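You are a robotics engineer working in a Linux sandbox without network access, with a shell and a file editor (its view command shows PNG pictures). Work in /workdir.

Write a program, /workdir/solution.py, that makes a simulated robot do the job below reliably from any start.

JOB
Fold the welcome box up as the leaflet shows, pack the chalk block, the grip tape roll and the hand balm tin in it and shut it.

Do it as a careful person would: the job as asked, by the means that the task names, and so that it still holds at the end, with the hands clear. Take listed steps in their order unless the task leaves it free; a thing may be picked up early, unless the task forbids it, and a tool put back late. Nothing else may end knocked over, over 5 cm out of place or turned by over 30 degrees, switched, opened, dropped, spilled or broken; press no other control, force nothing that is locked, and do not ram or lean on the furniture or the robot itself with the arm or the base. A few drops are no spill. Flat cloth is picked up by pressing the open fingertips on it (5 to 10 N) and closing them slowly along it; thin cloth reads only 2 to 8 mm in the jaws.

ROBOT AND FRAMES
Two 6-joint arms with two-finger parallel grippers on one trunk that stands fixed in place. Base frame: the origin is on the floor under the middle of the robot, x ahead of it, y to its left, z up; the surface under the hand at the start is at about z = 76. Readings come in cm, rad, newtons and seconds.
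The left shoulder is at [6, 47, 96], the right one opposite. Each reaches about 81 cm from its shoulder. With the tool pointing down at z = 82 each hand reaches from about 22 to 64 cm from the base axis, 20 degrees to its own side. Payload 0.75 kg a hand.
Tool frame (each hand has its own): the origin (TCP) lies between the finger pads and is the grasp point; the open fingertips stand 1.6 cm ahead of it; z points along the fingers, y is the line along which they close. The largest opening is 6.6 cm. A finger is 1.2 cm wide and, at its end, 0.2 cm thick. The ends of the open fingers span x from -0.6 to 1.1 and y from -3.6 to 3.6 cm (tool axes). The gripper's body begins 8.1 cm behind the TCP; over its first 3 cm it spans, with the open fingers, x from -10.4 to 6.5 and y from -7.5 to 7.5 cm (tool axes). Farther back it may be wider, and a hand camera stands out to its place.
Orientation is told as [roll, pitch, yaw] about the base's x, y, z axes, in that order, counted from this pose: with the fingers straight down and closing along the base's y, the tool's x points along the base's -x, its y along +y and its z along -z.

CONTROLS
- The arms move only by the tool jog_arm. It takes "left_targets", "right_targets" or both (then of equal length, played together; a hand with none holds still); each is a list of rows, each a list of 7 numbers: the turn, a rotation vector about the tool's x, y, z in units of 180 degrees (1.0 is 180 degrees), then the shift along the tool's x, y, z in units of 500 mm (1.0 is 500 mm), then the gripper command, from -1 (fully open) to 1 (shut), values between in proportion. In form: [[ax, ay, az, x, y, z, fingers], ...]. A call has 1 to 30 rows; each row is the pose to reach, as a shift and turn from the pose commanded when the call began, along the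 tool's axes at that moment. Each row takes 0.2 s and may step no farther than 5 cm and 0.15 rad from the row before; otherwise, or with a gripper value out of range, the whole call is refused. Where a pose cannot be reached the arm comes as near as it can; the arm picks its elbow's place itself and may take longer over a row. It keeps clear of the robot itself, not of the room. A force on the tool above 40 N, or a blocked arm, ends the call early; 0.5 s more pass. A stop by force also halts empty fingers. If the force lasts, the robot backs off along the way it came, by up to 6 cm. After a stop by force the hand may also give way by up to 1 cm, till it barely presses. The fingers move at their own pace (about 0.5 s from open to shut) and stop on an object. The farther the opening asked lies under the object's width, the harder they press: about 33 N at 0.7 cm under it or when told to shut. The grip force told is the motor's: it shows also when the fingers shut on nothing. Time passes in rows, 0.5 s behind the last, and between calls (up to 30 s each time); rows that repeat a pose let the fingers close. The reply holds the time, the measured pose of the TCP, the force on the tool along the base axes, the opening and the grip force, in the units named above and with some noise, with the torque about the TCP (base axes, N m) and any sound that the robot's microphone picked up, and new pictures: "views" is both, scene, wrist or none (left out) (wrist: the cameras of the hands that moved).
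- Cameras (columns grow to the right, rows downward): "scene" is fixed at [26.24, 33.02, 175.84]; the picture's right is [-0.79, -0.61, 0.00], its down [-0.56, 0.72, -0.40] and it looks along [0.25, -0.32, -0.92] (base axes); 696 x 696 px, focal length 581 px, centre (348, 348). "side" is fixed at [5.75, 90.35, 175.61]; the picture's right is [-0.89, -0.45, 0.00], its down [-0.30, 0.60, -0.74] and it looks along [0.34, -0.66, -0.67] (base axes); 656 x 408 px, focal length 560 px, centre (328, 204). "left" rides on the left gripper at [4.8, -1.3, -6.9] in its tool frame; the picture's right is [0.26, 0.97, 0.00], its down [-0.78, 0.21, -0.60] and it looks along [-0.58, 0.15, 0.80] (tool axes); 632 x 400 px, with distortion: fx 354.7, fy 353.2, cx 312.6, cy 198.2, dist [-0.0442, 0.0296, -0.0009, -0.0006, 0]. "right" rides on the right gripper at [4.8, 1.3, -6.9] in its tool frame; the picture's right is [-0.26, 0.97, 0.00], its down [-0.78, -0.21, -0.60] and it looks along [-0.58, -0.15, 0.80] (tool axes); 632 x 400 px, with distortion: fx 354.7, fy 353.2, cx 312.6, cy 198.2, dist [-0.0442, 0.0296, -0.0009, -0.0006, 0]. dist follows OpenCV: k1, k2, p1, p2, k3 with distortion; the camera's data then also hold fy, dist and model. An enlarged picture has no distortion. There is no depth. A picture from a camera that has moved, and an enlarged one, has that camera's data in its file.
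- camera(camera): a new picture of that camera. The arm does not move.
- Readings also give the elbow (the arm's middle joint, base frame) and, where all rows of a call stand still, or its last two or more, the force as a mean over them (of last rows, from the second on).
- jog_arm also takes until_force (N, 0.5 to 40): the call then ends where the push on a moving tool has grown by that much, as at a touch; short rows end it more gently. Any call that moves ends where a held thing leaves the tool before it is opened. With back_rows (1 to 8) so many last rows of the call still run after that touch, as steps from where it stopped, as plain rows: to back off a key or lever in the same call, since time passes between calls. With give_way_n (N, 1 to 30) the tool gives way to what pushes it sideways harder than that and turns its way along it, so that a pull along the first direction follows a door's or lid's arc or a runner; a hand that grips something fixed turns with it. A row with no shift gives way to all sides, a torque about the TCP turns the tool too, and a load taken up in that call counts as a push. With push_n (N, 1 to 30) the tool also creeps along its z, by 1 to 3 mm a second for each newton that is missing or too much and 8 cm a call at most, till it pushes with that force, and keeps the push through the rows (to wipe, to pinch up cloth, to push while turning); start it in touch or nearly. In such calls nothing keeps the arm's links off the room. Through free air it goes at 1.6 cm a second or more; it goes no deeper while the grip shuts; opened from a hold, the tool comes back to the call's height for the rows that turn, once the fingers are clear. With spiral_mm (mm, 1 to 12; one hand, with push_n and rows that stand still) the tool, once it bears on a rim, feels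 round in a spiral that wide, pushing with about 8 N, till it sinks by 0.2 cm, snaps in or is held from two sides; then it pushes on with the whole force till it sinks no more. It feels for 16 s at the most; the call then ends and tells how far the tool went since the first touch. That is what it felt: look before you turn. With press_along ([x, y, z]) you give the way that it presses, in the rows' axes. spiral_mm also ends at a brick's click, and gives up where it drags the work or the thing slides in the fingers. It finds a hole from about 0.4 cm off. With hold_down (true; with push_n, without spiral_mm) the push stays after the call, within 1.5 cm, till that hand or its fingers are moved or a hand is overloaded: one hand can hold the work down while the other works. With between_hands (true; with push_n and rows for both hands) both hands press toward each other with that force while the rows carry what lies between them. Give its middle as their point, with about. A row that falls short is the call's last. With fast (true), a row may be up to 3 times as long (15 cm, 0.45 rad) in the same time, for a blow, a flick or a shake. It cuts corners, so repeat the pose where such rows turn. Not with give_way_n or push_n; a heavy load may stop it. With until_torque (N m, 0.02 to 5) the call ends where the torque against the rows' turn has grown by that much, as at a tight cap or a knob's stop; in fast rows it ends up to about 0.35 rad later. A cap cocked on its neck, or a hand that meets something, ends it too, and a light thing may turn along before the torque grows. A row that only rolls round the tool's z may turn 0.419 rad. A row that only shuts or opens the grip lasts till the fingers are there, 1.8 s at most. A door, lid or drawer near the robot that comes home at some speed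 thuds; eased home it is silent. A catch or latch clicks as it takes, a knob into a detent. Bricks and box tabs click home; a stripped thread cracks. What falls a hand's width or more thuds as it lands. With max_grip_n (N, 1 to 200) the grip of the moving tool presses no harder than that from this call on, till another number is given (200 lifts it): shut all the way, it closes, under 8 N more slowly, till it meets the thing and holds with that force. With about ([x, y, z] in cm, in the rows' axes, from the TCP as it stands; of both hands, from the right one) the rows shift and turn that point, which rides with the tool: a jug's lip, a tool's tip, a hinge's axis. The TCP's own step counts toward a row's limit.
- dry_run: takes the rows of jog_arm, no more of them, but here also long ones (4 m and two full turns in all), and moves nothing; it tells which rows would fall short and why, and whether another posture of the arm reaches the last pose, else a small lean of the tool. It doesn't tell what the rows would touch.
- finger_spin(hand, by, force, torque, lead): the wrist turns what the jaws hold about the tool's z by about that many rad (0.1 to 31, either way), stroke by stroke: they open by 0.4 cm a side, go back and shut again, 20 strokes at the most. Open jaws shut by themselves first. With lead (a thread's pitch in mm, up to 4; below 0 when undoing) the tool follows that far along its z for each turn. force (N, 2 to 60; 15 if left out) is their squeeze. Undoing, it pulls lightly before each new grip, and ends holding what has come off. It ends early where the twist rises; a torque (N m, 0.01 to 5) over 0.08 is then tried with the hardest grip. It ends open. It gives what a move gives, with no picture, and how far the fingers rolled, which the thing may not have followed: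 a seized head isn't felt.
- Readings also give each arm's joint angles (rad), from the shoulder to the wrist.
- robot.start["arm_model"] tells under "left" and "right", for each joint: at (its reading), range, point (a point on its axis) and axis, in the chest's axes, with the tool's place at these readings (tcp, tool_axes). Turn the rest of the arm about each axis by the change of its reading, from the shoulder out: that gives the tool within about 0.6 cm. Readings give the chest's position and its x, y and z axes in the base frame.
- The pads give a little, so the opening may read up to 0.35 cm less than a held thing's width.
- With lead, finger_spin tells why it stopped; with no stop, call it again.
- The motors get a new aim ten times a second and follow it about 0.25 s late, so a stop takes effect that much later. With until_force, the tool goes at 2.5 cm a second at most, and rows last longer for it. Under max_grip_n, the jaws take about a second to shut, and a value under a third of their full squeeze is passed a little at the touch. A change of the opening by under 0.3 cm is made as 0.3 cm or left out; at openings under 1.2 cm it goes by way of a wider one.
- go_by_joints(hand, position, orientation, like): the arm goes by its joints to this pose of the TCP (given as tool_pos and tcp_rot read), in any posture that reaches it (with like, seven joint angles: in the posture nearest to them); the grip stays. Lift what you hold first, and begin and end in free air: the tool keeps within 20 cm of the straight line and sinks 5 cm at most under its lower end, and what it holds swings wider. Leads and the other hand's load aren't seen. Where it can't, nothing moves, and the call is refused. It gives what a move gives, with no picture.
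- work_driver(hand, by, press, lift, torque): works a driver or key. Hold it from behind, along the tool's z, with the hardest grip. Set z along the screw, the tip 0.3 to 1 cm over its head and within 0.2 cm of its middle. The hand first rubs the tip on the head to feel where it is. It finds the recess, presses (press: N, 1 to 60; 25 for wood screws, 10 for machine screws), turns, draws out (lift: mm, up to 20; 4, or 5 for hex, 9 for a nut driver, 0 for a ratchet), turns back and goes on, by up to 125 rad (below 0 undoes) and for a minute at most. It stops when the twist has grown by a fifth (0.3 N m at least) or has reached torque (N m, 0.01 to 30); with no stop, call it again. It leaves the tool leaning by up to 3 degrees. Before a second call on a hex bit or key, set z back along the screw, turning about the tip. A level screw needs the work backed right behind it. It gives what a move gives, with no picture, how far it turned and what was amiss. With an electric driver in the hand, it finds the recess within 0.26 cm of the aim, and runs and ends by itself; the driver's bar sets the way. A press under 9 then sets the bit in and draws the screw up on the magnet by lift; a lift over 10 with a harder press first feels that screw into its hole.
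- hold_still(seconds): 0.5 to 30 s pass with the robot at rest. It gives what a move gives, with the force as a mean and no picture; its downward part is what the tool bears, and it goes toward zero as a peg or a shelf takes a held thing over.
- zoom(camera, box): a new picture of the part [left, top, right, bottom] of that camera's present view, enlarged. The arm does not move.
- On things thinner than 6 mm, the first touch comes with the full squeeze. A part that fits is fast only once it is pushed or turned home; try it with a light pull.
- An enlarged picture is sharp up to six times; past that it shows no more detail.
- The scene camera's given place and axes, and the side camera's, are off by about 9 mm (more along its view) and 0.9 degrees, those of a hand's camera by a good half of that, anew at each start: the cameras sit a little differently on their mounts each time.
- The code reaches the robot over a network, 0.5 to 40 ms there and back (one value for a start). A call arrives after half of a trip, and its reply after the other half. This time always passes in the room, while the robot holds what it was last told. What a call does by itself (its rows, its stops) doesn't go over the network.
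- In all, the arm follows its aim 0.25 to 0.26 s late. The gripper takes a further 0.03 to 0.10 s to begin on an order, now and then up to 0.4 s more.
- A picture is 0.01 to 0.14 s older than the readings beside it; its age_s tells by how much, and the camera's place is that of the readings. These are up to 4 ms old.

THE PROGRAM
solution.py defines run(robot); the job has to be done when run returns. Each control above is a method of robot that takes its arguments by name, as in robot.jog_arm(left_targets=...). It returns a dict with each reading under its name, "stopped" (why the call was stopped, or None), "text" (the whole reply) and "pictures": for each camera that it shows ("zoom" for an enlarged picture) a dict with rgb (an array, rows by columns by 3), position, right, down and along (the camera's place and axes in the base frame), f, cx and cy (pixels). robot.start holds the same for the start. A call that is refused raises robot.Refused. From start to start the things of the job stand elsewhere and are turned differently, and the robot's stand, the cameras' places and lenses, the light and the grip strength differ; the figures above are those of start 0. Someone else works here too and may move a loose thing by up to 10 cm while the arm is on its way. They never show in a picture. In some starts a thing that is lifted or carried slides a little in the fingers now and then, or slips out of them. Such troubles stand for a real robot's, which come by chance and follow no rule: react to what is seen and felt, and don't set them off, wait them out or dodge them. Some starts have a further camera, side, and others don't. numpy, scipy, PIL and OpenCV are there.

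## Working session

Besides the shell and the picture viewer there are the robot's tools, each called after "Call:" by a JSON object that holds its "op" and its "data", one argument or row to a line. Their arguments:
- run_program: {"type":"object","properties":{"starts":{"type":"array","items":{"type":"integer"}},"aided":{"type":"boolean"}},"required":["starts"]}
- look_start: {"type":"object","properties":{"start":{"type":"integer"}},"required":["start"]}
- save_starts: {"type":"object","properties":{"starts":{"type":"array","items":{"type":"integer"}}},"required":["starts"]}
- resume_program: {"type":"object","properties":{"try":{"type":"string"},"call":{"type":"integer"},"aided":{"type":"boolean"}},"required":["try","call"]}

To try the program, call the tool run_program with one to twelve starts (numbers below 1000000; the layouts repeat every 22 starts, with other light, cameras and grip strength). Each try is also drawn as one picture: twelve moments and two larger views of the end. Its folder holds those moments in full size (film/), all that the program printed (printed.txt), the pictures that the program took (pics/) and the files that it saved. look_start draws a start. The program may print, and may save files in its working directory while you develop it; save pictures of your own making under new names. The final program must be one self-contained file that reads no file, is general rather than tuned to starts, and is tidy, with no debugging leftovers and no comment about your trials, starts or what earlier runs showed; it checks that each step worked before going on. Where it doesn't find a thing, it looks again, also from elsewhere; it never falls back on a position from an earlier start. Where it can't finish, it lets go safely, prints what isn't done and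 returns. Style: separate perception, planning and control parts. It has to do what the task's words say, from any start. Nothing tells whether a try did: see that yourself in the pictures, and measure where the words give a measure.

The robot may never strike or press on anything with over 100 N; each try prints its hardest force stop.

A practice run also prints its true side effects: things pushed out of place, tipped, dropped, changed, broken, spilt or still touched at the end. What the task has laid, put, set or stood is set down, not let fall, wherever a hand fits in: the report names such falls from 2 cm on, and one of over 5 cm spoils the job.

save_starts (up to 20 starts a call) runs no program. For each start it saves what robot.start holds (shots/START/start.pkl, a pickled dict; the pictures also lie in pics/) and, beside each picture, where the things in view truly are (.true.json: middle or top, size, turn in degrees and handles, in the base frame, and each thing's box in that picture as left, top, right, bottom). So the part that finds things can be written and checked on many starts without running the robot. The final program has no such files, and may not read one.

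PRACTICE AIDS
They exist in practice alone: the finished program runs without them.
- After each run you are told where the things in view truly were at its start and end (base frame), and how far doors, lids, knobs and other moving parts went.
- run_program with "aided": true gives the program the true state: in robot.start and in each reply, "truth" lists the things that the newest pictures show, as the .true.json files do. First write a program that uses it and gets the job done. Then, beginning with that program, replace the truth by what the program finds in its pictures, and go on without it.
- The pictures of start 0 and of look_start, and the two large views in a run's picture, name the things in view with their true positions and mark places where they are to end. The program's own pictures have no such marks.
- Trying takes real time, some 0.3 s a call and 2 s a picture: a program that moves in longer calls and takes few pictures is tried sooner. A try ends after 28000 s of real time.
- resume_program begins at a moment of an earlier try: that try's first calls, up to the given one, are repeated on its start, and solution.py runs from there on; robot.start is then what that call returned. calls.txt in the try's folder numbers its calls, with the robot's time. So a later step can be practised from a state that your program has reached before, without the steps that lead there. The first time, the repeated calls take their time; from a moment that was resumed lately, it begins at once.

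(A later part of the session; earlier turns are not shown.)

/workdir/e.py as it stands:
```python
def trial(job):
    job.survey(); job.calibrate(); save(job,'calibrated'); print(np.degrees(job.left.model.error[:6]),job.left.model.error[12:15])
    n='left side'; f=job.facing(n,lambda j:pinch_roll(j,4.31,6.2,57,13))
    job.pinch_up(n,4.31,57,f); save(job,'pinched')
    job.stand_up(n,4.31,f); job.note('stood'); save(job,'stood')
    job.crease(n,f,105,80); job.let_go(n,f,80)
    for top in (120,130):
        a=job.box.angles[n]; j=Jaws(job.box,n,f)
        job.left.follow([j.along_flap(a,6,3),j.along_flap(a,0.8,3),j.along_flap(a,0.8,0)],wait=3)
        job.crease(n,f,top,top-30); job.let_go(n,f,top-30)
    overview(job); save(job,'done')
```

```bash
cd /workdir; ls; wc -l a_geo.py b_see.py c_plan.py d_hand.py e_job.py dev.py e.py mk.py; cat a_geo.py
```

```text
a_geo.py
b_see.py
c_plan.py
cal0.py
d_hand.py
dev.py
e.py
e_job.py
fit0.py
fitarm.py
geo.py
lib0.py
lib1.py
mk.py
mk.sh
montage.py
pics
plot.py
rect.py
runs
shots
solution.py
start0
t_see.py
top.py
v
  276 a_geo.py
  292 b_see.py
  125 c_plan.py
  115 d_hand.py
   87 e_job.py
   79 dev.py
   11 e.py
    8 mk.py
  993 total
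"""Fold the welcome box, pack the chalk block, the grip tape roll and the hand balm tin, and shut it."""
import math

import cv2
import numpy as np
from scipy.spatial.transform import Rotation

# ----------------------------------------------------------------------------------------------
# Geometry (cm, degrees unless a name says otherwise)
# ----------------------------------------------------------------------------------------------

UP = np.array([0.0, 0.0, 1.0])
TABLE = 76.0
CARD = 0.3


class Trouble(Exception):
    """A step can't be done."""


def sind(a):
    return math.sin(math.radians(a))


def cosd(a):
    return math.cos(math.radians(a))


def atan2d(y, x):
    return math.degrees(math.atan2(y, x))


def wrap(a):
    return (a + 180) % 360 - 180


def norm(v):
    return float(np.linalg.norm(v))


def unit(v):
    return np.asarray(v, float) / norm(v)


def heading(a):
    return np.array([cosd(a), sind(a), 0.0])


def turn(vector):
    return cv2.Rodrigues(np.array(vector, float))[0]


def turn_vector(matrix):
    return Rotation.from_matrix(matrix).as_rotvec()


def about(axis, degrees):
    return turn(np.asarray(axis, float) * math.radians(degrees))


def axes_from(z, x):
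    z = unit(z)
    x = unit(np.asarray(x, float) - z * (z @ x))
    return np.column_stack([x, np.cross(z, x), z])


def within(polygon, points):
    """Which of the points lie inside the polygon."""
    a = np.asarray(polygon, float)
    b = np.roll(a, -1, 0)
    x, y = points[:, :1], points[:, 1:2]
    rise = np.where(b[:, 1] == a[:, 1], 1.0, b[:, 1] - a[:, 1])
    crossed = ((a[:, 1] > y) != (b[:, 1] > y)) & (x < a[:, 0] + (y - a[:, 1]) * (b[:, 0] - a[:, 0]) / rise)
    return crossed.sum(1) % 2 == 1


# ----------------------------------------------------------------------------------------------
# Model of the box: x to its right, y towards the lid, the origin under the middle of the base
# ----------------------------------------------------------------------------------------------

def mirrored(half):
    return half + [(-x, y) for x, y in reversed(half)]


def blank_pattern():
    """name: (parent, middle of its crease, the way outward, outline), as the blank lies flat."""
    panels = {
        'base': (None, None, None, mirrored([(8.65, -7.16), (8.65, 7.16)])),
        'front': ('base', (0, -7.16), (0, -1), mirrored([(8.8, -7.16), (8.8, -11.47)])),
        'top': ('front', (0, -11.47), (0, -1), mirrored([(8.4, -11.47), (8.4, -12.14)])),
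        'inner': ('top', (0, -12.14), (0, -1), mirrored(
            [(8.4, -12.14), (8.1, -16.22), (6.5, -16.22), (6.33, -16.52), (3.2, -16.52), (3.05, -16.22)])),
        'back': ('base', (0, 7.16), (0, 1), mirrored([(8.65, 7.16), (8.65, 11.47)])),
        'lid': ('back', (0, 11.47), (0, 1), mirrored([(8.3, 11.47), (8.3, 24.8)])),
        'flap': ('lid', (0, 24.8), (0, 1), mirrored([(7.73, 24.8), (6.58, 28.26)])),
    }
    right = {
        'side': ('base', (8.65, 0), (1, 0), [(8.65, -6.9), (12.96, -6.9), (12.96, 6.9), (8.65, 6.9)]),
        'front ear': ('side', (10.9, -6.83), (0, -1),
                      [(9.0, -6.83), (9.0, -12.39), (11.77, -12.39), (12.78, -10.4), (12.78, -6.83)]),
        'back ear': ('side', (10.9, 6.83), (0, 1),
                     [(9.0, 6.83), (9.0, 11.85), (11.8, 11.85), (12.78, 9.85), (12.78, 6.83)]),
        'wing': ('lid', (8.22, 19), (1, 0), [(8.22, 24.05), (11.73, 22.75), (11.73, 15.9), (11.02, 14.55),
                                            (10.33, 13.46), (9.66, 12.73), (8.95, 12.23), (8.22, 12.1)]),
    }
    for side, s in (('left ', -1), ('right ', 1)):
        for name, (parent, (hx, hy), (ox, oy), outline) in right.items():
            parent = side + parent if parent == 'side' else parent
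            panels[side + name] = (parent, (s * hx, hy), (s * ox, oy), [(s * x, y) for x, y in outline])
    return panels


PANELS = blank_pattern()
FLAPS = [name for name in PANELS if name != 'base']


def lineage(name):
    """The flaps whose creases carry this panel, itself included."""
    return [] if name == 'base' else lineage(PANELS[name][0]) + [name]


class Box:
    """Where the blank lies and how far each crease is bent (0 is flat, 90 is done)."""

    def __init__(self, x, y, yaw, angles=None):
        self.origin, self.yaw = np.array([x, y, TABLE]), float(yaw)
        self.axes = about(UP, yaw)
        self.angles = {**dict.fromkeys(FLAPS, 0.0), **(angles or {})}
        self._placings = {'base': (self.axes, self.origin)}

    def bent(self, angles):
        return Box(*self.origin[:2], self.yaw, {**self.angles, **angles})

    def moved(self, x, y, yaw):
        return Box(x, y, yaw, self.angles)

    def at(self, x, y, z=0.0):
        return self.origin + self.axes @ np.array([x, y, z], float)

    def placing(self, name):
        """The rotation and the shift that take a point of the flat pattern into the base frame."""
        if name not in self._placings:
            parent, crease, outward, _ = PANELS[name]
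            axes, shift = self.placing(parent)
            fold = about([outward[1], -outward[0], 0], self.angles[name])
            pivot = np.array([*crease, CARD / 2])
            self._placings[name] = axes @ fold, shift + axes @ (pivot - fold @ pivot)
        return self._placings[name]

    def on(self, name, x, y, z=CARD / 2):
        axes, shift = self.placing(name)
        return shift + axes @ np.array([x, y, z], float)

    def crease(self, name):
        """A flap's crease: its middle, its axis, and the way that the flap points when it is unbent."""
        parent, crease, outward, _ = PANELS[name]
        axes, _ = self.placing(parent)
        return self.on(parent, *crease), axes @ [outward[1], -outward[0], 0], axes @ [*outward, 0]


# ----------------------------------------------------------------------------------------------
# Model of an arm. A pose is that of the point between the fingertips, where they truly are.
# ----------------------------------------------------------------------------------------------

DOWN = np.diag([-1.0, 1.0, -1.0])
TIP = np.array([0.27, 0.0, 1.6])
OPEN = 6.6


def spin_y(a):
    c, s = math.cos(a), math.sin(a)
    return np.array([[c, 0, s], [0, 1, 0], [-s, 0, c]])


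def spin_z(a):
    c, s = math.cos(a), math.sin(a)
    return np.array([[c, -s, 0], [s, c, 0], [0, 0, 1]])


def picture_pose(picture):
    left, _, right = np.linalg.svd(np.column_stack([picture['right'], picture['down'], picture['along']]))
    return np.array(picture['position'], float), left @ right


class ArmModel:
    """Kinematics of one arm, with the errors of its joint zeros, of its foot and of its camera mount."""

    UPPER, KINK, FORE, HAND = math.hypot(30, 6), math.atan2(6, 30), 30.0, 20.0
    STIFFNESS = np.array([77.0, 130.0, 300.0, 50.0, 60.0, 40.0])  # N m / rad
    WORK = np.array([42.0, 10.0, TABLE])

    def __init__(self, hand, start):
        given = start['arm_model'][hand]
        self.hand, self.side = hand, -1 if hand == 'left' else 1
        self.shoulder = np.array([6.0, -47.0 * self.side, 96.0])
        self.range = np.delete(np.array(given['range'], float), 2, 0)
        self.error = np.zeros(18)
        tcp, axes = self.read_pose(start)
        place, view = picture_pose(start['pictures'][hand])
        self.mount = axes.T @ (place - tcp), axes.T @ view

    def read_pose(self, reply):
        axes = Rotation.from_euler('xyz', reply[self.hand + '_tcp_rot']).as_matrix() @ DOWN
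        return np.array(reply[self.hand + '_tool_pos'], float), axes

    def read_joints(self, reply):
        told = np.delete(np.array(reply[self.hand + '_joint angles'], float), 2)
        finer = self.nominal_joints(*self.read_pose(reply), near=told)
        return finer if finer is not None and np.abs(finer - told).max() < 0.01 else told

    def nominal(self, q):
        swing = spin_z(self.side * q[0])
        fore = swing @ spin_y(q[1] + q[2])
        axes = fore @ spin_z(self.side * q[3]) @ spin_y(q[4]) @ spin_z(self.side * q[5])
        elbow = self.shoulder + self.UPPER * (swing @ spin_y(q[1] + self.KINK))[:, 2]
        return elbow + self.FORE * fore[:, 2] + self.HAND * axes[:, 2], axes

    def nominal_joints(self, tcp, axes, near=None):
        wrist = tcp - self.HAND * axes[:, 2] - self.shoulder
        bend = (wrist @ wrist - self.UPPER ** 2 - self.FORE ** 2) / (2 * self.UPPER * self.FORE)
        if abs(bend) > 1:
            return None
        swing, elbow = math.atan2(wrist[1], wrist[0]), math.acos(bend)
        lift = (math.atan2(math.hypot(*wrist[:2]), wrist[2])
                - math.atan2(self.FORE * math.sin(elbow), self.UPPER + self.FORE * math.cos(elbow)))
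        m = (spin_z(swing) @ spin_y(lift + elbow)).T @ axes
        q = np.array([self.side * swing, lift - self.KINK, elbow + self.KINK, self.side * math.atan2(m[1, 2], m[0, 2]),
                      math.acos(np.clip(m[2, 2], -1, 1)), self.side * math.atan2(m[2, 1], -m[2, 0])])
        return q if near is None else near + (q - near + np.pi) % (2 * np.pi) - np.pi

    def tool(self, q, error=None):
        error = self.error if error is None else error
        tcp, axes = self.nominal(q + error[:6])
        foot = turn(error[9:12])
        return foot @ (tcp - self.WORK) + self.WORK + error[6:9], foot @ axes

    def tip(self, q):
        tcp, axes = self.tool(q)
        return tcp + axes @ TIP, axes

    def camera(self, q, error):
        tcp, axes = self.tool(q, error)
        return tcp + axes @ (self.mount[0] + error[12:15]), axes @ self.mount[1] @ turn(error[15:18])

    def joints(self, tip, axes, near=None):
        """The readings at which the fingertips truly have this pose, or None."""
        foot = turn(self.error[9:12]).T
        tcp = foot @ (tip - axes @ TIP - self.WORK - self.error[6:9]) + self.WORK
        q = self.nominal_joints(tcp, foot @ axes, None if near is None else near + self.error[:6])
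        return None if q is None else q - self.error[:6]

    def margin(self, q):
        """How far the nearest joint is from its end, or the elbow from straight (rad)."""
        if q is None:
            return -1.0
        return min((q - self.range[:, 0]).min(), (self.range[:, 1] - q).min(), q[2] - self.KINK - 0.2, q[4] - 0.1)

    def slack(self, q):
        """How far each joint sags under the arm's weight, and the half width of its dead band (rad)."""
        along = self.nominal(q)[1][:, 2] @ heading(math.degrees(self.side * q[0]))
        fore = math.sin(q[1] + q[2]) + 0.35 * along
        upper = 0.55 * math.sin(q[1] + self.KINK) + 0.45 * fore
        return (np.array([0, 0.0018 - 0.0348 * upper, -0.0038 - 0.0022 * fore, 0, 0, 0]),
                np.array([0.0026, 0.0064 + 0.0175 * upper, 0.0089 - 0.0013 * fore, 0.0031, 0.0041, 0.0028]))

    def jacobian(self, q):
        """The fingertips' shift (cm) for each joint's turn (rad)."""
        def tip(joints):
            tcp, axes = self.nominal(joints)
            return tcp + axes @ TIP
        return np.column_stack([(tip(q + step) - tip(q)) / 1e-4 for step in 1e-4 * np.eye(6)])

    def wind_up(self, q, force):
        """How far the joints' aims have to lead for the fingertips to push with this force (N)."""
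        return self.jacobian(q).T @ force / 100 / self.STIFFNESS if np.any(force) else np.zeros(6)
```

```bash
cd /workdir; cat b_see.py
```

```text
# ----------------------------------------------------------------------------------------------
# Perception
# ----------------------------------------------------------------------------------------------

BLUE = 0.16


def project(picture, pose, points):
    local = (points - pose[0]) @ pose[1]
    flat = local[..., :2] / np.maximum(local[..., 2:], 0.1)
    k1, k2, p1, p2, _ = picture.get('dist', np.zeros(5))
    u, v = flat[..., 0], flat[..., 1]
    r2 = np.minimum(u * u + v * v, 1.5)
    swell = 1 + k1 * r2 + k2 * r2 * r2
    return np.stack([picture['f'] * (u * swell + 2 * p1 * u * v + p2 * (r2 + 2 * u * u)) + picture['cx'],
                     picture.get('fy', picture['f']) * (v * swell + 2 * p2 * u * v + p1 * (r2 + 2 * v * v))
                     + picture['cy']], -1)


def sample(image, pixels, outside=0):
    return cv2.remap(image, pixels[..., 0].astype('f4'), pixels[..., 1].astype('f4'), cv2.INTER_LINEAR,
                     borderMode=cv2.BORDER_CONSTANT, borderValue=outside)


def blueness(rgb):
    """Blue less red, as it is and as a share of the two, which shadows hardly change."""
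    image = cv2.GaussianBlur(rgb.astype('f4'), (0, 0), 0.8)
    excess = image[..., 2] - image[..., 0]
    return excess, excess / (image[..., 2] + image[..., 0] + 12)


def finger_mask(picture, pose, tool, opening):
    """The pixels that a hand's own fingers hide."""
    mask = np.zeros(picture['rgb'].shape[:2], np.uint8)
    corners = [(-0.35, 0, 1.65), (0.9, 0, 1.65), (-0.35, 0.25, 1.65), (0.9, 0.25, 1.65),
               (-1.6, 0, -5.8), (2.2, 0, -5.8), (-1.6, 3.2, -5.8), (2.2, 3.2, -5.8)]
    for side in (-1, 1):
        points = np.array([(x, side * (opening / 2 + y), z) for x, y, z in corners]) @ tool[1].T + tool[0]
        cv2.fillConvexPoly(mask, cv2.convexHull(project(picture, pose, points).astype(np.int32)), 1)
    return mask


def cut_edges(step=0.4):
    """For each panel, points along its cut edges and the way out of the panel there."""
    edges = {}
    creases = {name: [PANELS[f][1:3] for f in FLAPS if name in (f, PANELS[f][0])] for name in PANELS}
    for name, (_, _, _, outline) in PANELS.items():
        outline, points, ways = np.array(outline, float), [], []
        for a, b in zip(outline, np.roll(outline, -1, 0)):
            length = norm(b - a)
            along, middle = (b - a) / length, (a + b) / 2
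            way = np.array([along[1], -along[0]])
            if length < 0.6 or any(abs(way @ out) > 0.99 and abs((middle - at) @ out) < 0.1
                                   for at, out in creases[name]):
                continue
            count = int((length - 0.4) / step) + 1
            points.append(middle + np.outer((np.arange(count) - (count - 1) / 2) * step, along))
            ways.append(np.tile(-way if within(outline, middle[None] + 0.02 * way)[0] else way, (count, 1)))
        if points:
            edges[name] = np.vstack(points), np.vstack(ways)
    return edges


CUT_EDGES = cut_edges()


def first_hits(box, eye, points):
    """For the rays from the eye through the points: the nearest panel's distance (1 is the point's), and
    whether it is met on a printed face rather than on a cut edge."""
    depth, printed = np.full(len(points), np.inf), np.zeros(len(points), bool)
    for name, (_, _, _, outline) in PANELS.items():
        axes, shift = box.placing(name)
        start, rays = (eye - shift) @ axes, (points - eye) @ axes
        rise = np.where(np.abs(rays[:, 2]) < 1e-6, 1e-6, rays[:, 2])
        levels = np.linspace(0, CARD, 4)
        for i, level in enumerate(levels[::-1] if start[2] > CARD / 2 else levels):
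            reach = (level - start[2]) / rise
            hit = (reach > 0) & (reach < depth)
            hit[hit] = within(outline, start[:2] + rays[hit, :2] * reach[hit, None])
            depth[hit], printed[hit] = reach[hit], i == 0
    return depth, printed


class Outline:
    """The points of the box's cut edges at which a camera should see blue end."""

    def __init__(self, box, eye, focal):
        names, flat, ways = [], [], []
        for name, (points, way) in CUT_EDGES.items():
            axes, shift = box.placing(name)
            rays = (eye - shift) @ axes - np.c_[points, np.full(len(points), CARD / 2)]
            steep = np.abs(rays[:, 2]) > 0.2 * np.linalg.norm(rays, axis=1)
            names += [name] * int(steep.sum())
            flat.append(np.c_[points, CARD * (rays[:, 2] > 0)][steep])
            ways.append(np.c_[way, np.zeros(len(way))][steep])
        self.names, self.flat, self.ways = np.array(names), np.vstack(flat), np.vstack(ways)
        points, ways, alongs = self.placed(box)
        across = np.cross(alongs, points - eye)
        across *= np.sign((across * ways).sum(1, keepdims=True)) / np.linalg.norm(across, axis=1, keepdims=True)
        across *= np.linalg.norm(points - eye, axis=1, keepdims=True) / focal
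        depth, printed = first_hits(box, eye, np.vstack([points - 3.5 * across, points + 1.5 * across,
                                                         points + 3.5 * across, points - 0.5 * across]))
        depth, printed = depth.reshape(4, -1), printed.reshape(4, -1)
        keep = printed[0] & ~printed[1] & ~printed[2] & (depth[3] > 0.985)
        self.names, self.flat, self.ways = self.names[keep], self.flat[keep], self.ways[keep]

    def placed(self, box):
        """The points, the ways out of their panels and the ways along their edges, in the base frame."""
        points, ways, alongs = (np.zeros_like(self.flat) for _ in range(3))
        for name in CUT_EDGES:
            mine = self.names == name
            axes, shift = box.placing(name)
            points[mine], ways[mine] = self.flat[mine] @ axes.T + shift, self.ways[mine] @ axes.T
            alongs[mine] = np.cross(UP, self.ways[mine]) @ axes.T
        return points, ways, alongs

    def drawn(self, box, picture, pose):
        """The points, their pixels and the ways in the picture in which the blue ends."""
        points, ways, alongs = self.placed(box)
        pixels = project(picture, pose, points)
        along = project(picture, pose, points + 0.02 * alongs) - pixels
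        normals = np.c_[along[:, 1], -along[:, 0]] / (np.linalg.norm(along, axis=1, keepdims=True) + 1e-9)
        outward = project(picture, pose, points + 0.02 * ways) - pixels
        return points, pixels, normals * np.sign((outward * normals).sum(1, keepdims=True))


def blue_ends(colours, hidden, pixels, normals, radii):
    """How far along its normal from each pixel the blue ends, and whether it does within the radius."""
    steps = np.arange(-math.ceil(radii.max()) - 3, math.ceil(radii.max()) + 3.1, 0.5)
    track = pixels[:, None] + steps[None, :, None] * normals[:, None]
    excess, share, blocked = sample(colours[0], track), sample(colours[1], track), sample(hidden, track, 1) > 0
    fall, places = excess[:, 4:-8] - excess[:, 8:-4], steps[6:-6]
    likely = ((share[:, :-12] > BLUE) & (share[:, 11:-1] < 0.05) & ~blocked[:, :-12] & ~blocked[:, 12:]
              & (np.abs(places) <= radii[:, None]) & (fall > 3))
    strength = fall / np.maximum(excess[:, :-12] - excess[:, 12:], 6)
    score = likely * np.minimum(strength, 1) * np.exp(-(places / radii[:, None]) ** 2)
    rows, best = np.arange(len(pixels))[:, None], score.argmax(1)[:, None]
    near = np.clip(best + np.arange(-5, 6), 0, len(places) - 1)
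    weights = np.maximum(fall[rows, near] - 0.5 * fall[rows, near].max(1, keepdims=True), 0) + 1e-6
    return (places[near] * weights).sum(1) / weights.sum(1), score.max(1) > 0


class Tracker:
    """One estimate, with its covariance, of the cameras' and the arms' errors and of the box."""

    PARTS = {'left': slice(0, 18), 'right': slice(18, 36), 'scene': slice(36, 42)}
    POSE, ANGLES, SIZE = slice(42, 45), slice(45, 45 + len(FLAPS)), 45 + len(FLAPS)

    def __init__(self, models, box):
        self.models = models
        joints, mount = [0.03, 0.02, 0.02, 0.06, 0.04, 0.04], [0.45] * 3 + [0.007] * 3
        spread = (joints + [0.01, 0.01, 0.3, 0.005, 0.005, 1e-4] + mount + joints + [0.5, 0.5, 0.3, 0.005, 0.005, 0.01]
                  + mount + [0.9] * 3 + [0.015] * 3 + [2.0, 2.0, 4.0] + [0.05] * len(FLAPS))
        self.state, self.cover = np.zeros(self.SIZE), np.diag(np.square(spread))
        self.support = {}
        self.expect(box)

    @property
    def box(self):
        return self.box_of(self.state)

    def box_of(self, state):
        return Box(*state[self.POSE], dict(zip(FLAPS, state[self.ANGLES])))

    def doubt(self, name):
        i = self.ANGLES.start + FLAPS.index(name)
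        return math.sqrt(self.cover[i, i])

    def expect(self, box, shift=0.0, yaw=0.0, angles=None):
        """The box should now be like this, give or take so much more than before."""
        self.state[self.POSE] = [*box.origin[:2], box.yaw]
        self.state[self.ANGLES] = [box.angles[name] for name in FLAPS]
        more = [0.0] * self.POSE.start + [shift, shift, yaw] + [(angles or {}).get(name, 0.0) for name in FLAPS]
        self.cover += np.diag(np.square(more))

    def camera_pose(self, camera, picture, joints, state):
        error = state[self.PARTS[camera]]
        if camera in self.models:
            place, axes = self.models[camera].camera(joints, error)
        else:
            place, axes = picture_pose(picture)
            place, axes = place + error[:3], turn(error[3:]) @ axes
        wobble = state[self.SIZE:] if len(state) > self.SIZE else np.zeros(6)
        return place + wobble[:3], turn(wobble[3:]) @ axes

    def slopes(self, camera, picture, joints, state, names, points, normals):
        """How far each point moves along its normal in the picture for a change of each part of the state."""
        box, pose = self.box_of(state), self.camera_pose(camera, picture, joints, state)
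        local = (points - pose[0]) @ pose[1]
        depth = np.maximum(local[:, 2:], 0.1)
        pull = np.c_[normals, -(normals * local[:, :2]).sum(1, keepdims=True) / depth] * picture['f'] / depth
        pull = pull @ pose[1].T
        by_camera = -np.c_[pull, np.cross(points - pose[0], pull)]
        slopes = np.zeros((len(points), self.SIZE + 6))
        slopes[:, self.SIZE:] = by_camera
        for i in range(self.PARTS[camera].start, self.PARTS[camera].stop):
            place, axes = self.camera_pose(camera, picture, joints, state + 1e-4 * (np.arange(len(state)) == i))
            small = axes @ pose[1].T
            slopes[:, i] = by_camera @ np.r_[place - pose[0], small[2, 1], small[0, 2], small[1, 0]] / 1e-4
        slopes[:, self.POSE] = np.c_[pull[:, :2], np.radians(np.cross(points - box.origin, pull)[:, 2])]
        for i, flap in enumerate(FLAPS, self.ANGLES.start):
            carried = np.isin(names, [name for name in PANELS if flap in lineage(name)])
            pivot, axis, _ = box.crease(flap)
            slopes[carried, i] = np.radians(np.cross(points[carried] - pivot, pull[carried]) @ axis)
        return slopes

    def fit(self, camera, picture, joints, colours, hidden, guess):
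        """Draws the estimate, from this guess, onto the edges in the picture."""
        prior = np.r_[self.state, np.zeros(6)]
        cover = np.diag(np.r_[np.zeros(self.SIZE), [0.03 ** 2] * 3, [0.0015 ** 2] * 3])
        cover[:self.SIZE, :self.SIZE] = self.cover
        known, state = np.linalg.inv(cover), np.r_[guess, np.zeros(6)]
        for i, widest in enumerate((45, 32, 22, 14, 9, 6, 4, 3)):
            pose = self.camera_pose(camera, picture, joints, state)
            if i in (0, 2, 5):
                outline = Outline(self.box_of(state), pose[0], picture['f'])
            if not len(outline.names):
                return None
            points, pixels, normals = outline.drawn(self.box_of(state), picture, pose)
            slopes = self.slopes(camera, picture, joints, state, outline.names, points, normals)
            radii = np.minimum(3 + 3 * np.sqrt(((slopes @ cover) * slopes).sum(1)), widest)
            offsets, found = blue_ends(colours, hidden, pixels, normals, radii)
            scale, change = np.maximum(radii / 5, 0.7), np.zeros(len(state))
            for _ in range(5):
                misses = offsets - slopes @ change
                weights = found / (4 * (scale ** 2 + misses ** 2))
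                system = known + slopes.T @ (slopes * weights[:, None])
                change = np.linalg.solve(system, slopes.T @ (weights * offsets) - known @ (state - prior))
            state = state + change
        shown = (sample(hidden, np.stack([pixels - 4 * normals, pixels + 4 * normals], 1), 1) == 0).all(1)
        met = shown & found & (np.abs(offsets - slopes @ change) < 1.5)
        support = {name: (int(met[outline.names == name].sum()), int(shown[outline.names == name].sum()))
                   for name in PANELS}
        return state[:self.SIZE], np.linalg.inv(system)[:self.SIZE, :self.SIZE], support, (pixels, shown, met)

    def observe(self, camera, picture, reply=None):
        """Takes a picture in if the box's edges lie where the estimate can explain them; tells whether they do."""
        colours, joints = blueness(picture['rgb']), None
        hidden = np.zeros(picture['rgb'].shape[:2], np.uint8)
        if camera in self.models:
            joints = self.models[camera].read_joints(reply)
            hidden = finger_mask(picture, self.camera_pose(camera, picture, joints, self.state),
                                 self.models[camera].tool(joints), reply[camera + '_grip_width'])
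            hidden = cv2.dilate(hidden, np.ones((9, 9), np.uint8))
        result = self.fit(camera, picture, joints, colours, hidden, self.state)
        self.drawing = result and (*result[3], hidden)
        if result is None:
            return False
        state, cover, self.support, _ = result
        met, shown = np.sum(list(self.support.values()), 0)
        if met < 20 or met < 0.55 * shown:
            return False
        self.state, self.cover = state, cover
        for hand, model in self.models.items():
            model.error = state[self.PARTS[hand]].copy()
        return True


class TableMap:
    """A picture from a fixed camera, laid onto the table top as a grid."""

    CELL, CORNER, SHAPE = 0.5, np.array([10.0, -45.0]), (170, 250)

    def __init__(self, picture, pose, height=TABLE):
        rows, columns = np.indices(self.SHAPE)
        self.places = np.stack([rows, columns], -1) * self.CELL + self.CORNER
        pixels = project(picture, pose, np.dstack([self.places, np.full(self.SHAPE, height)]))
        self.rgb = sample(picture['rgb'], pixels).astype('f4')
        self.blue = sample(blueness(picture['rgb'])[1], pixels)

    def cells(self, points):
        return (np.asarray(points)[..., :2] - self.CORNER) / self.CELL


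def find_blank(table):
    """The flat blank that best explains the blue on the table, and the share of it that shows."""
    blue = table.blue > BLUE
    evidence = blue.astype('f4') - (table.blue < -0.06)
    best = -np.inf, None, 0.0
    for yaw in range(-180, 180, 3):
        shape = np.zeros((131, 131), np.uint8)
        for _, _, _, outline in PANELS.values():
            corners = np.array(outline) @ about(UP, yaw)[:2, :2].T / table.CELL + 65
            cv2.fillPoly(shape, [np.round(corners[:, ::-1] * 16).astype(np.int32)], 1, shift=4)
        rim = cv2.dilate(shape, np.ones((7, 7), np.uint8)) - shape
        score = cv2.filter2D(evidence, -1, shape.astype('f4') - rim, borderType=cv2.BORDER_CONSTANT)
        cell = np.unravel_index(score.argmax(), score.shape)
        if score[cell] > best[0]:
            best = score[cell], Box(*table.places[cell], yaw), score[cell] / (shape.sum() + rim.sum())
    return best[1:]
```

```bash
cd /workdir; cat c_plan.py d_hand.py
```

```text
# ----------------------------------------------------------------------------------------------
# Planning
# ----------------------------------------------------------------------------------------------

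class Step:
    """A pose of the fingertips, with the opening asked for and the force that they are to push with."""

    def __init__(self, tip, axes, opening=None, force=(0.0, 0.0, 0.0)):
        self.tip, self.axes, self.opening, self.force = np.array(tip, float), axes, opening, np.array(force, float)

    def shifted(self, shift, opening=None):
        return Step(self.tip + shift, self.axes, self.opening if opening is None else opening)

    def turned(self, pivot, axis, degrees):
        rotation = about(axis, degrees)
        return Step(pivot + rotation @ (self.tip - pivot), rotation @ self.axes, self.opening, self.force)

    def using(self, opening=None, force=None):
        return Step(self.tip, self.axes, self.opening if opening is None else opening,
                    self.force if force is None else force)


def ease(model, steps):
    """How far the arm stays from its limits (rad) along the steps; below 0 where it can't follow them."""
    least, q = np.inf, None
    for step in steps:
        q = model.joints(step.tip, step.axes, q)
        least = min(least, model.margin(q))
        if least < 0:
            break
    return least


def easiest(model, plans):
    """Of several lists of steps, the one that the arm follows with most to spare."""
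    def merit(steps):
        spare = ease(model, steps)
        if spare < 0:
            return spare - 10
        return min(spare, 0.35) - 0.05 * max(abs(model.joints(s.tip, s.axes)[5]) for s in steps)
    best = max(plans, key=merit)
    if ease(model, best) < 0:
        raise Trouble('the %s arm cannot reach' % model.hand)
    return best


def view_from(model, target, twist, distance, lean=0.0, roll=0.0, lowest=TABLE + 9):
    """A pose from which the hand's camera sees the target past its fingers; twist 0 looks away from the shoulder."""
    outward = unit((target - model.shoulder) * [1, 1, 0])
    axes = about(UP, atan2d(outward[1], outward[0]) + twist) @ about([1, 0, 0], roll) @ about([0, 1, 0], lean) @ DOWN
    sight = axes @ model.mount[1] @ unit([0.0, -0.15, 1.0])
    tip = target - distance * sight + axes @ (TIP - model.mount[0])
    tip = np.maximum(tip, [30, -np.inf, lowest])
    for _ in range(40):
        if ease(model, [Step(tip, axes)]) > 0.1:
            return Step(tip, axes, OPEN)
        tip = tip - unit((tip - model.shoulder) * [1, 1, 0])
    return None


class Jaws:
    """Poses of jaws that close across a crease, in the plane that the flap swings in."""

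    def __init__(self, box, name, facing, along=0.0):
        pivot, self.axis, self.out = box.crease(name)
        self.pivot, self.rise, self.facing = pivot + along * self.axis, np.cross(self.axis, self.out), facing

    def towards(self, angle):
        """The way that the flap points when it is bent by this angle."""
        return self.out * cosd(angle) + self.rise * sind(angle)

    def axes(self, angle):
        return axes_from(-self.towards(angle), self.facing * self.axis)

    def middle(self, out, up, angle, opening, force=(0, 0, 0)):
        """The jaws, parallel to a flap at this angle, with the middle between the tips here."""
        return Step(self.pivot + out * self.out + up * self.rise, self.axes(angle), opening, force)

    def inner(self, out, up, angle, gap, opening=None, force=(0, 0, 0)):
        """The same with the inner fingertip here and the outer one a gap away."""
        step = self.middle(out, up, angle, gap if opening is None else opening, force)
        step.tip += gap / 2 * self.towards(angle - 90)
        return step

    def along_flap(self, angle, reach, opening, force=(0, 0, 0)):
        """The jaws round a flap at this angle, their tips this far from the crease."""
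        return self.middle(reach * cosd(angle), reach * sind(angle), angle, opening, force)


LEVEL = 90 - atan2d(CARD, OPEN)


def pinch_setting(jaws, width, press):
    """The outer tip nudges the edge of a flat flap, the inner one presses on the card behind the crease."""
    inner, low = width - OPEN - 0.2, CARD / 2
    return [jaws.inner(inner + 0.7, low + 1.5, LEVEL - 1.5, OPEN),
            jaws.inner(inner + 0.6, low + 0.2, LEVEL - 1.5, OPEN),
            jaws.inner(inner, low + 0.17, LEVEL - 1.5, OPEN),
            jaws.inner(inner, low, LEVEL + 0.3, OPEN, force=-UP * press / 2),
            jaws.inner(inner, low, LEVEL + 0.6, OPEN, force=-UP * press),
            jaws.inner(inner + 0.2, low, LEVEL + 1.0, OPEN - 0.2, OPEN - 0.7, force=-UP * press)]


def pinch_roll(jaws, width, gap, top, press):
    """The hand rolls over its inner tip and the outer one, squeezing the edge, carries the flap up."""
    steps, behind = [], gap - width
    for angle in np.arange(0, top + 1, 3.0):
        edge = np.array([behind + width * cosd(angle), width * sind(angle)])
        roll = atan2d(edge[1], edge[0])
        steps.append(jaws.inner(-0.2 - behind, CARD / 2 + 0.2 * sind(roll), LEVEL + 1.2 + roll, norm(edge),
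                                norm(edge) - 0.65 - 0.006 * angle, -UP * press))
    return steps


def scoop(jaws, width, angle):
    """The jaws shut on a flap that stands part way up, and rise with its edge until it is upright between them."""
    edge = width * cosd(angle)
    gap = min(edge + 1.6, OPEN)
    steps = [jaws.inner(edge + 0.8 - gap, width * sind(angle) + 1.5, 90, gap), jaws.inner(edge + 0.8 - gap, 0.45, 90, gap)]
    for now in np.linspace(angle, 90, 9):
        gap = width * cosd(now) + CARD
        steps.append(jaws.inner(-CARD / 2, 0.45 + 0.85 * width * (sind(now) - sind(angle)), 90, gap, max(gap - 0.2, 0)))
    return steps


# ----------------------------------------------------------------------------------------------
# Control: moving one arm
# ----------------------------------------------------------------------------------------------

class Hand:
    """Moves the fingertips along steps, leading each joint by its sag, its dead band and its load."""

    def __init__(self, robot, name):
        self.robot, self.name, self.reply = robot, name, robot.start
        self.model = ArmModel(name, robot.start)
        self.q = self.model.read_joints(self.reply)
        self.aim, self.band, self.force, self.opening = None, np.zeros(6), np.zeros(3), OPEN

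    @property
    def gap(self):
        return self.reply[self.name + '_grip_width']

    @property
    def squeeze(self):
        return self.reply[self.name + '_gripper_force']

    @property
    def meant(self):
        return Step(*self.model.tip(self.q), self.opening, self.force)

    @property
    def actual(self):
        return Step(*self.model.tip(self.model.read_joints(self.reply)), self.opening)

    @property
    def lag(self):
        return self.actual.tip - self.meant.tip

    def adopt(self, aim):
        """The robot now aims at this pose, and is where its readings say."""
        self.aim, self.q, self.force = aim, self.model.read_joints(self.reply), np.zeros(3)
        sag, band = self.model.slack(self.q)
        aimed = self.model.nominal_joints(*aim, near=self.q)
        self.band = np.zeros(6) if aimed is None else np.clip((aimed - self.q - sag) / band, -1, 1)

    def place_by_joints(self, tcp, axes):
        """Goes to a pose as the readings tell it, which also settles where the robot aims."""
        orientation = Rotation.from_matrix(axes @ DOWN).as_euler('xyz')
        self.reply = self.robot.go_by_joints(hand=self.name, position=tcp.tolist(), orientation=orientation.tolist())
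        self.adopt((tcp, axes))

    def rows(self, steps, pace):
        """For each row: the pose to aim at, the opening, and the joints, dead bands and force that go with it."""
        model, rows = self.model, []
        last, q, band, force = self.meant, self.q, self.band, self.force
        for step in steps:
            twist = turn_vector(last.axes.T @ step.axes)
            count = math.ceil(max(norm(step.tip - last.tip) / pace, norm(twist) / min(0.11, 0.02 + pace / 10),
                                  norm(step.force - last.force) / 6, 1e-3))
            opening = last.opening if step.opening is None else step.opening
            for share in np.arange(1, count + 1) / count:
                new = model.joints(last.tip + share * (step.tip - last.tip), last.axes @ turn(share * twist), q)
                if new is None:
                    raise Trouble('the %s arm cannot reach' % self.name)
                push = last.force + share * (step.force - last.force)
                sag, width = model.slack(new)
                lead = model.wind_up(new, push)
                swung = np.clip(band + (new - q + 0.1 * (lead - model.wind_up(new, force))) / 4e-4, -1, 1)
                if np.abs((swung - band) * width).max() > 0.012:
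                    aim = q + model.slack(q)[0] + width * swung + model.wind_up(q, force)
                    rows.append((model.nominal(aim), rows[-1][1] if rows else self.opening, q, swung, force))
                q, band, force = new, swung, push
                rows.append((model.nominal(q + sag + width * band + lead), opening, q, band, force))
            last = step.using(opening)
        return rows

    def follow(self, steps, pace=1.0, wait=0, **options):
        """Plays the steps, about so many cm a row, then waits so many rows; tells whether nothing stopped them."""
        rows = self.rows(steps, pace)
        rows += rows[-1:] * wait
        views = options.pop('views', 'none')
        for first in range(0, len(rows), 30):
            batch, (tcp, axes) = rows[first:first + 30], self.aim
            targets = [[*(turn_vector(axes.T @ to_axes) / np.pi).tolist(), *((to - tcp) @ axes / 50).tolist(),
                        float(np.clip(1 - 2 * opening / OPEN, -1, 1))] for (to, to_axes), opening, *_ in batch]
            self.reply = self.robot.jog_arm(**{self.name + '_targets': targets}, **options,
                                            views=views if first + 30 >= len(rows) else 'none')
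            self.aim, self.opening, self.q, self.band, self.force = batch[-1]
            if self.reply['stopped']:
                self.opening = self.opening if self.squeeze > 10 else self.gap
                self.adopt(self.model.read_pose(self.reply))
                return False
        return True

    def grip(self, opening, wait=3, **options):
        return self.follow([self.meant.using(opening)], wait=wait, **options)

    def way_to(self, goal, height):
        """Steps up to a height, across with the wrist turning the way that its joints allow, and down to the goal."""
        start = self.meant.using(force=np.zeros(3))
        end = self.model.joints(goal.tip, goal.axes)
        if end is None:
            raise Trouble('the %s arm cannot reach' % self.name)
        first, last = start.tip + UP * max(height - start.tip[2], 0), goal.tip + UP * max(height - goal.tip[2], 0)
        steps = [Step(first, start.axes)]
        count = math.ceil(max(np.abs(end - self.q).max() / 0.3, norm(last - first) / 10, 1))
        for share in np.arange(1, count + 1) / count:
            tip, axes = self.model.tip(self.q + share * (end - self.q))
            tip[2] = first[2] + share * (last[2] - first[2])
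            steps.append(Step(tip, axes, goal.opening))
        for step in steps:
            for _ in range(20):
                if ease(self.model, [step]) < 0:
                    step.tip -= 0.5 * unit((step.tip - self.model.shoulder) * [1, 1, 0])
        return steps + [goal]

    def travel(self, goal, height=TABLE + 9, **options):
        return self.follow(self.way_to(goal, height), pace=3.5, **options)
```

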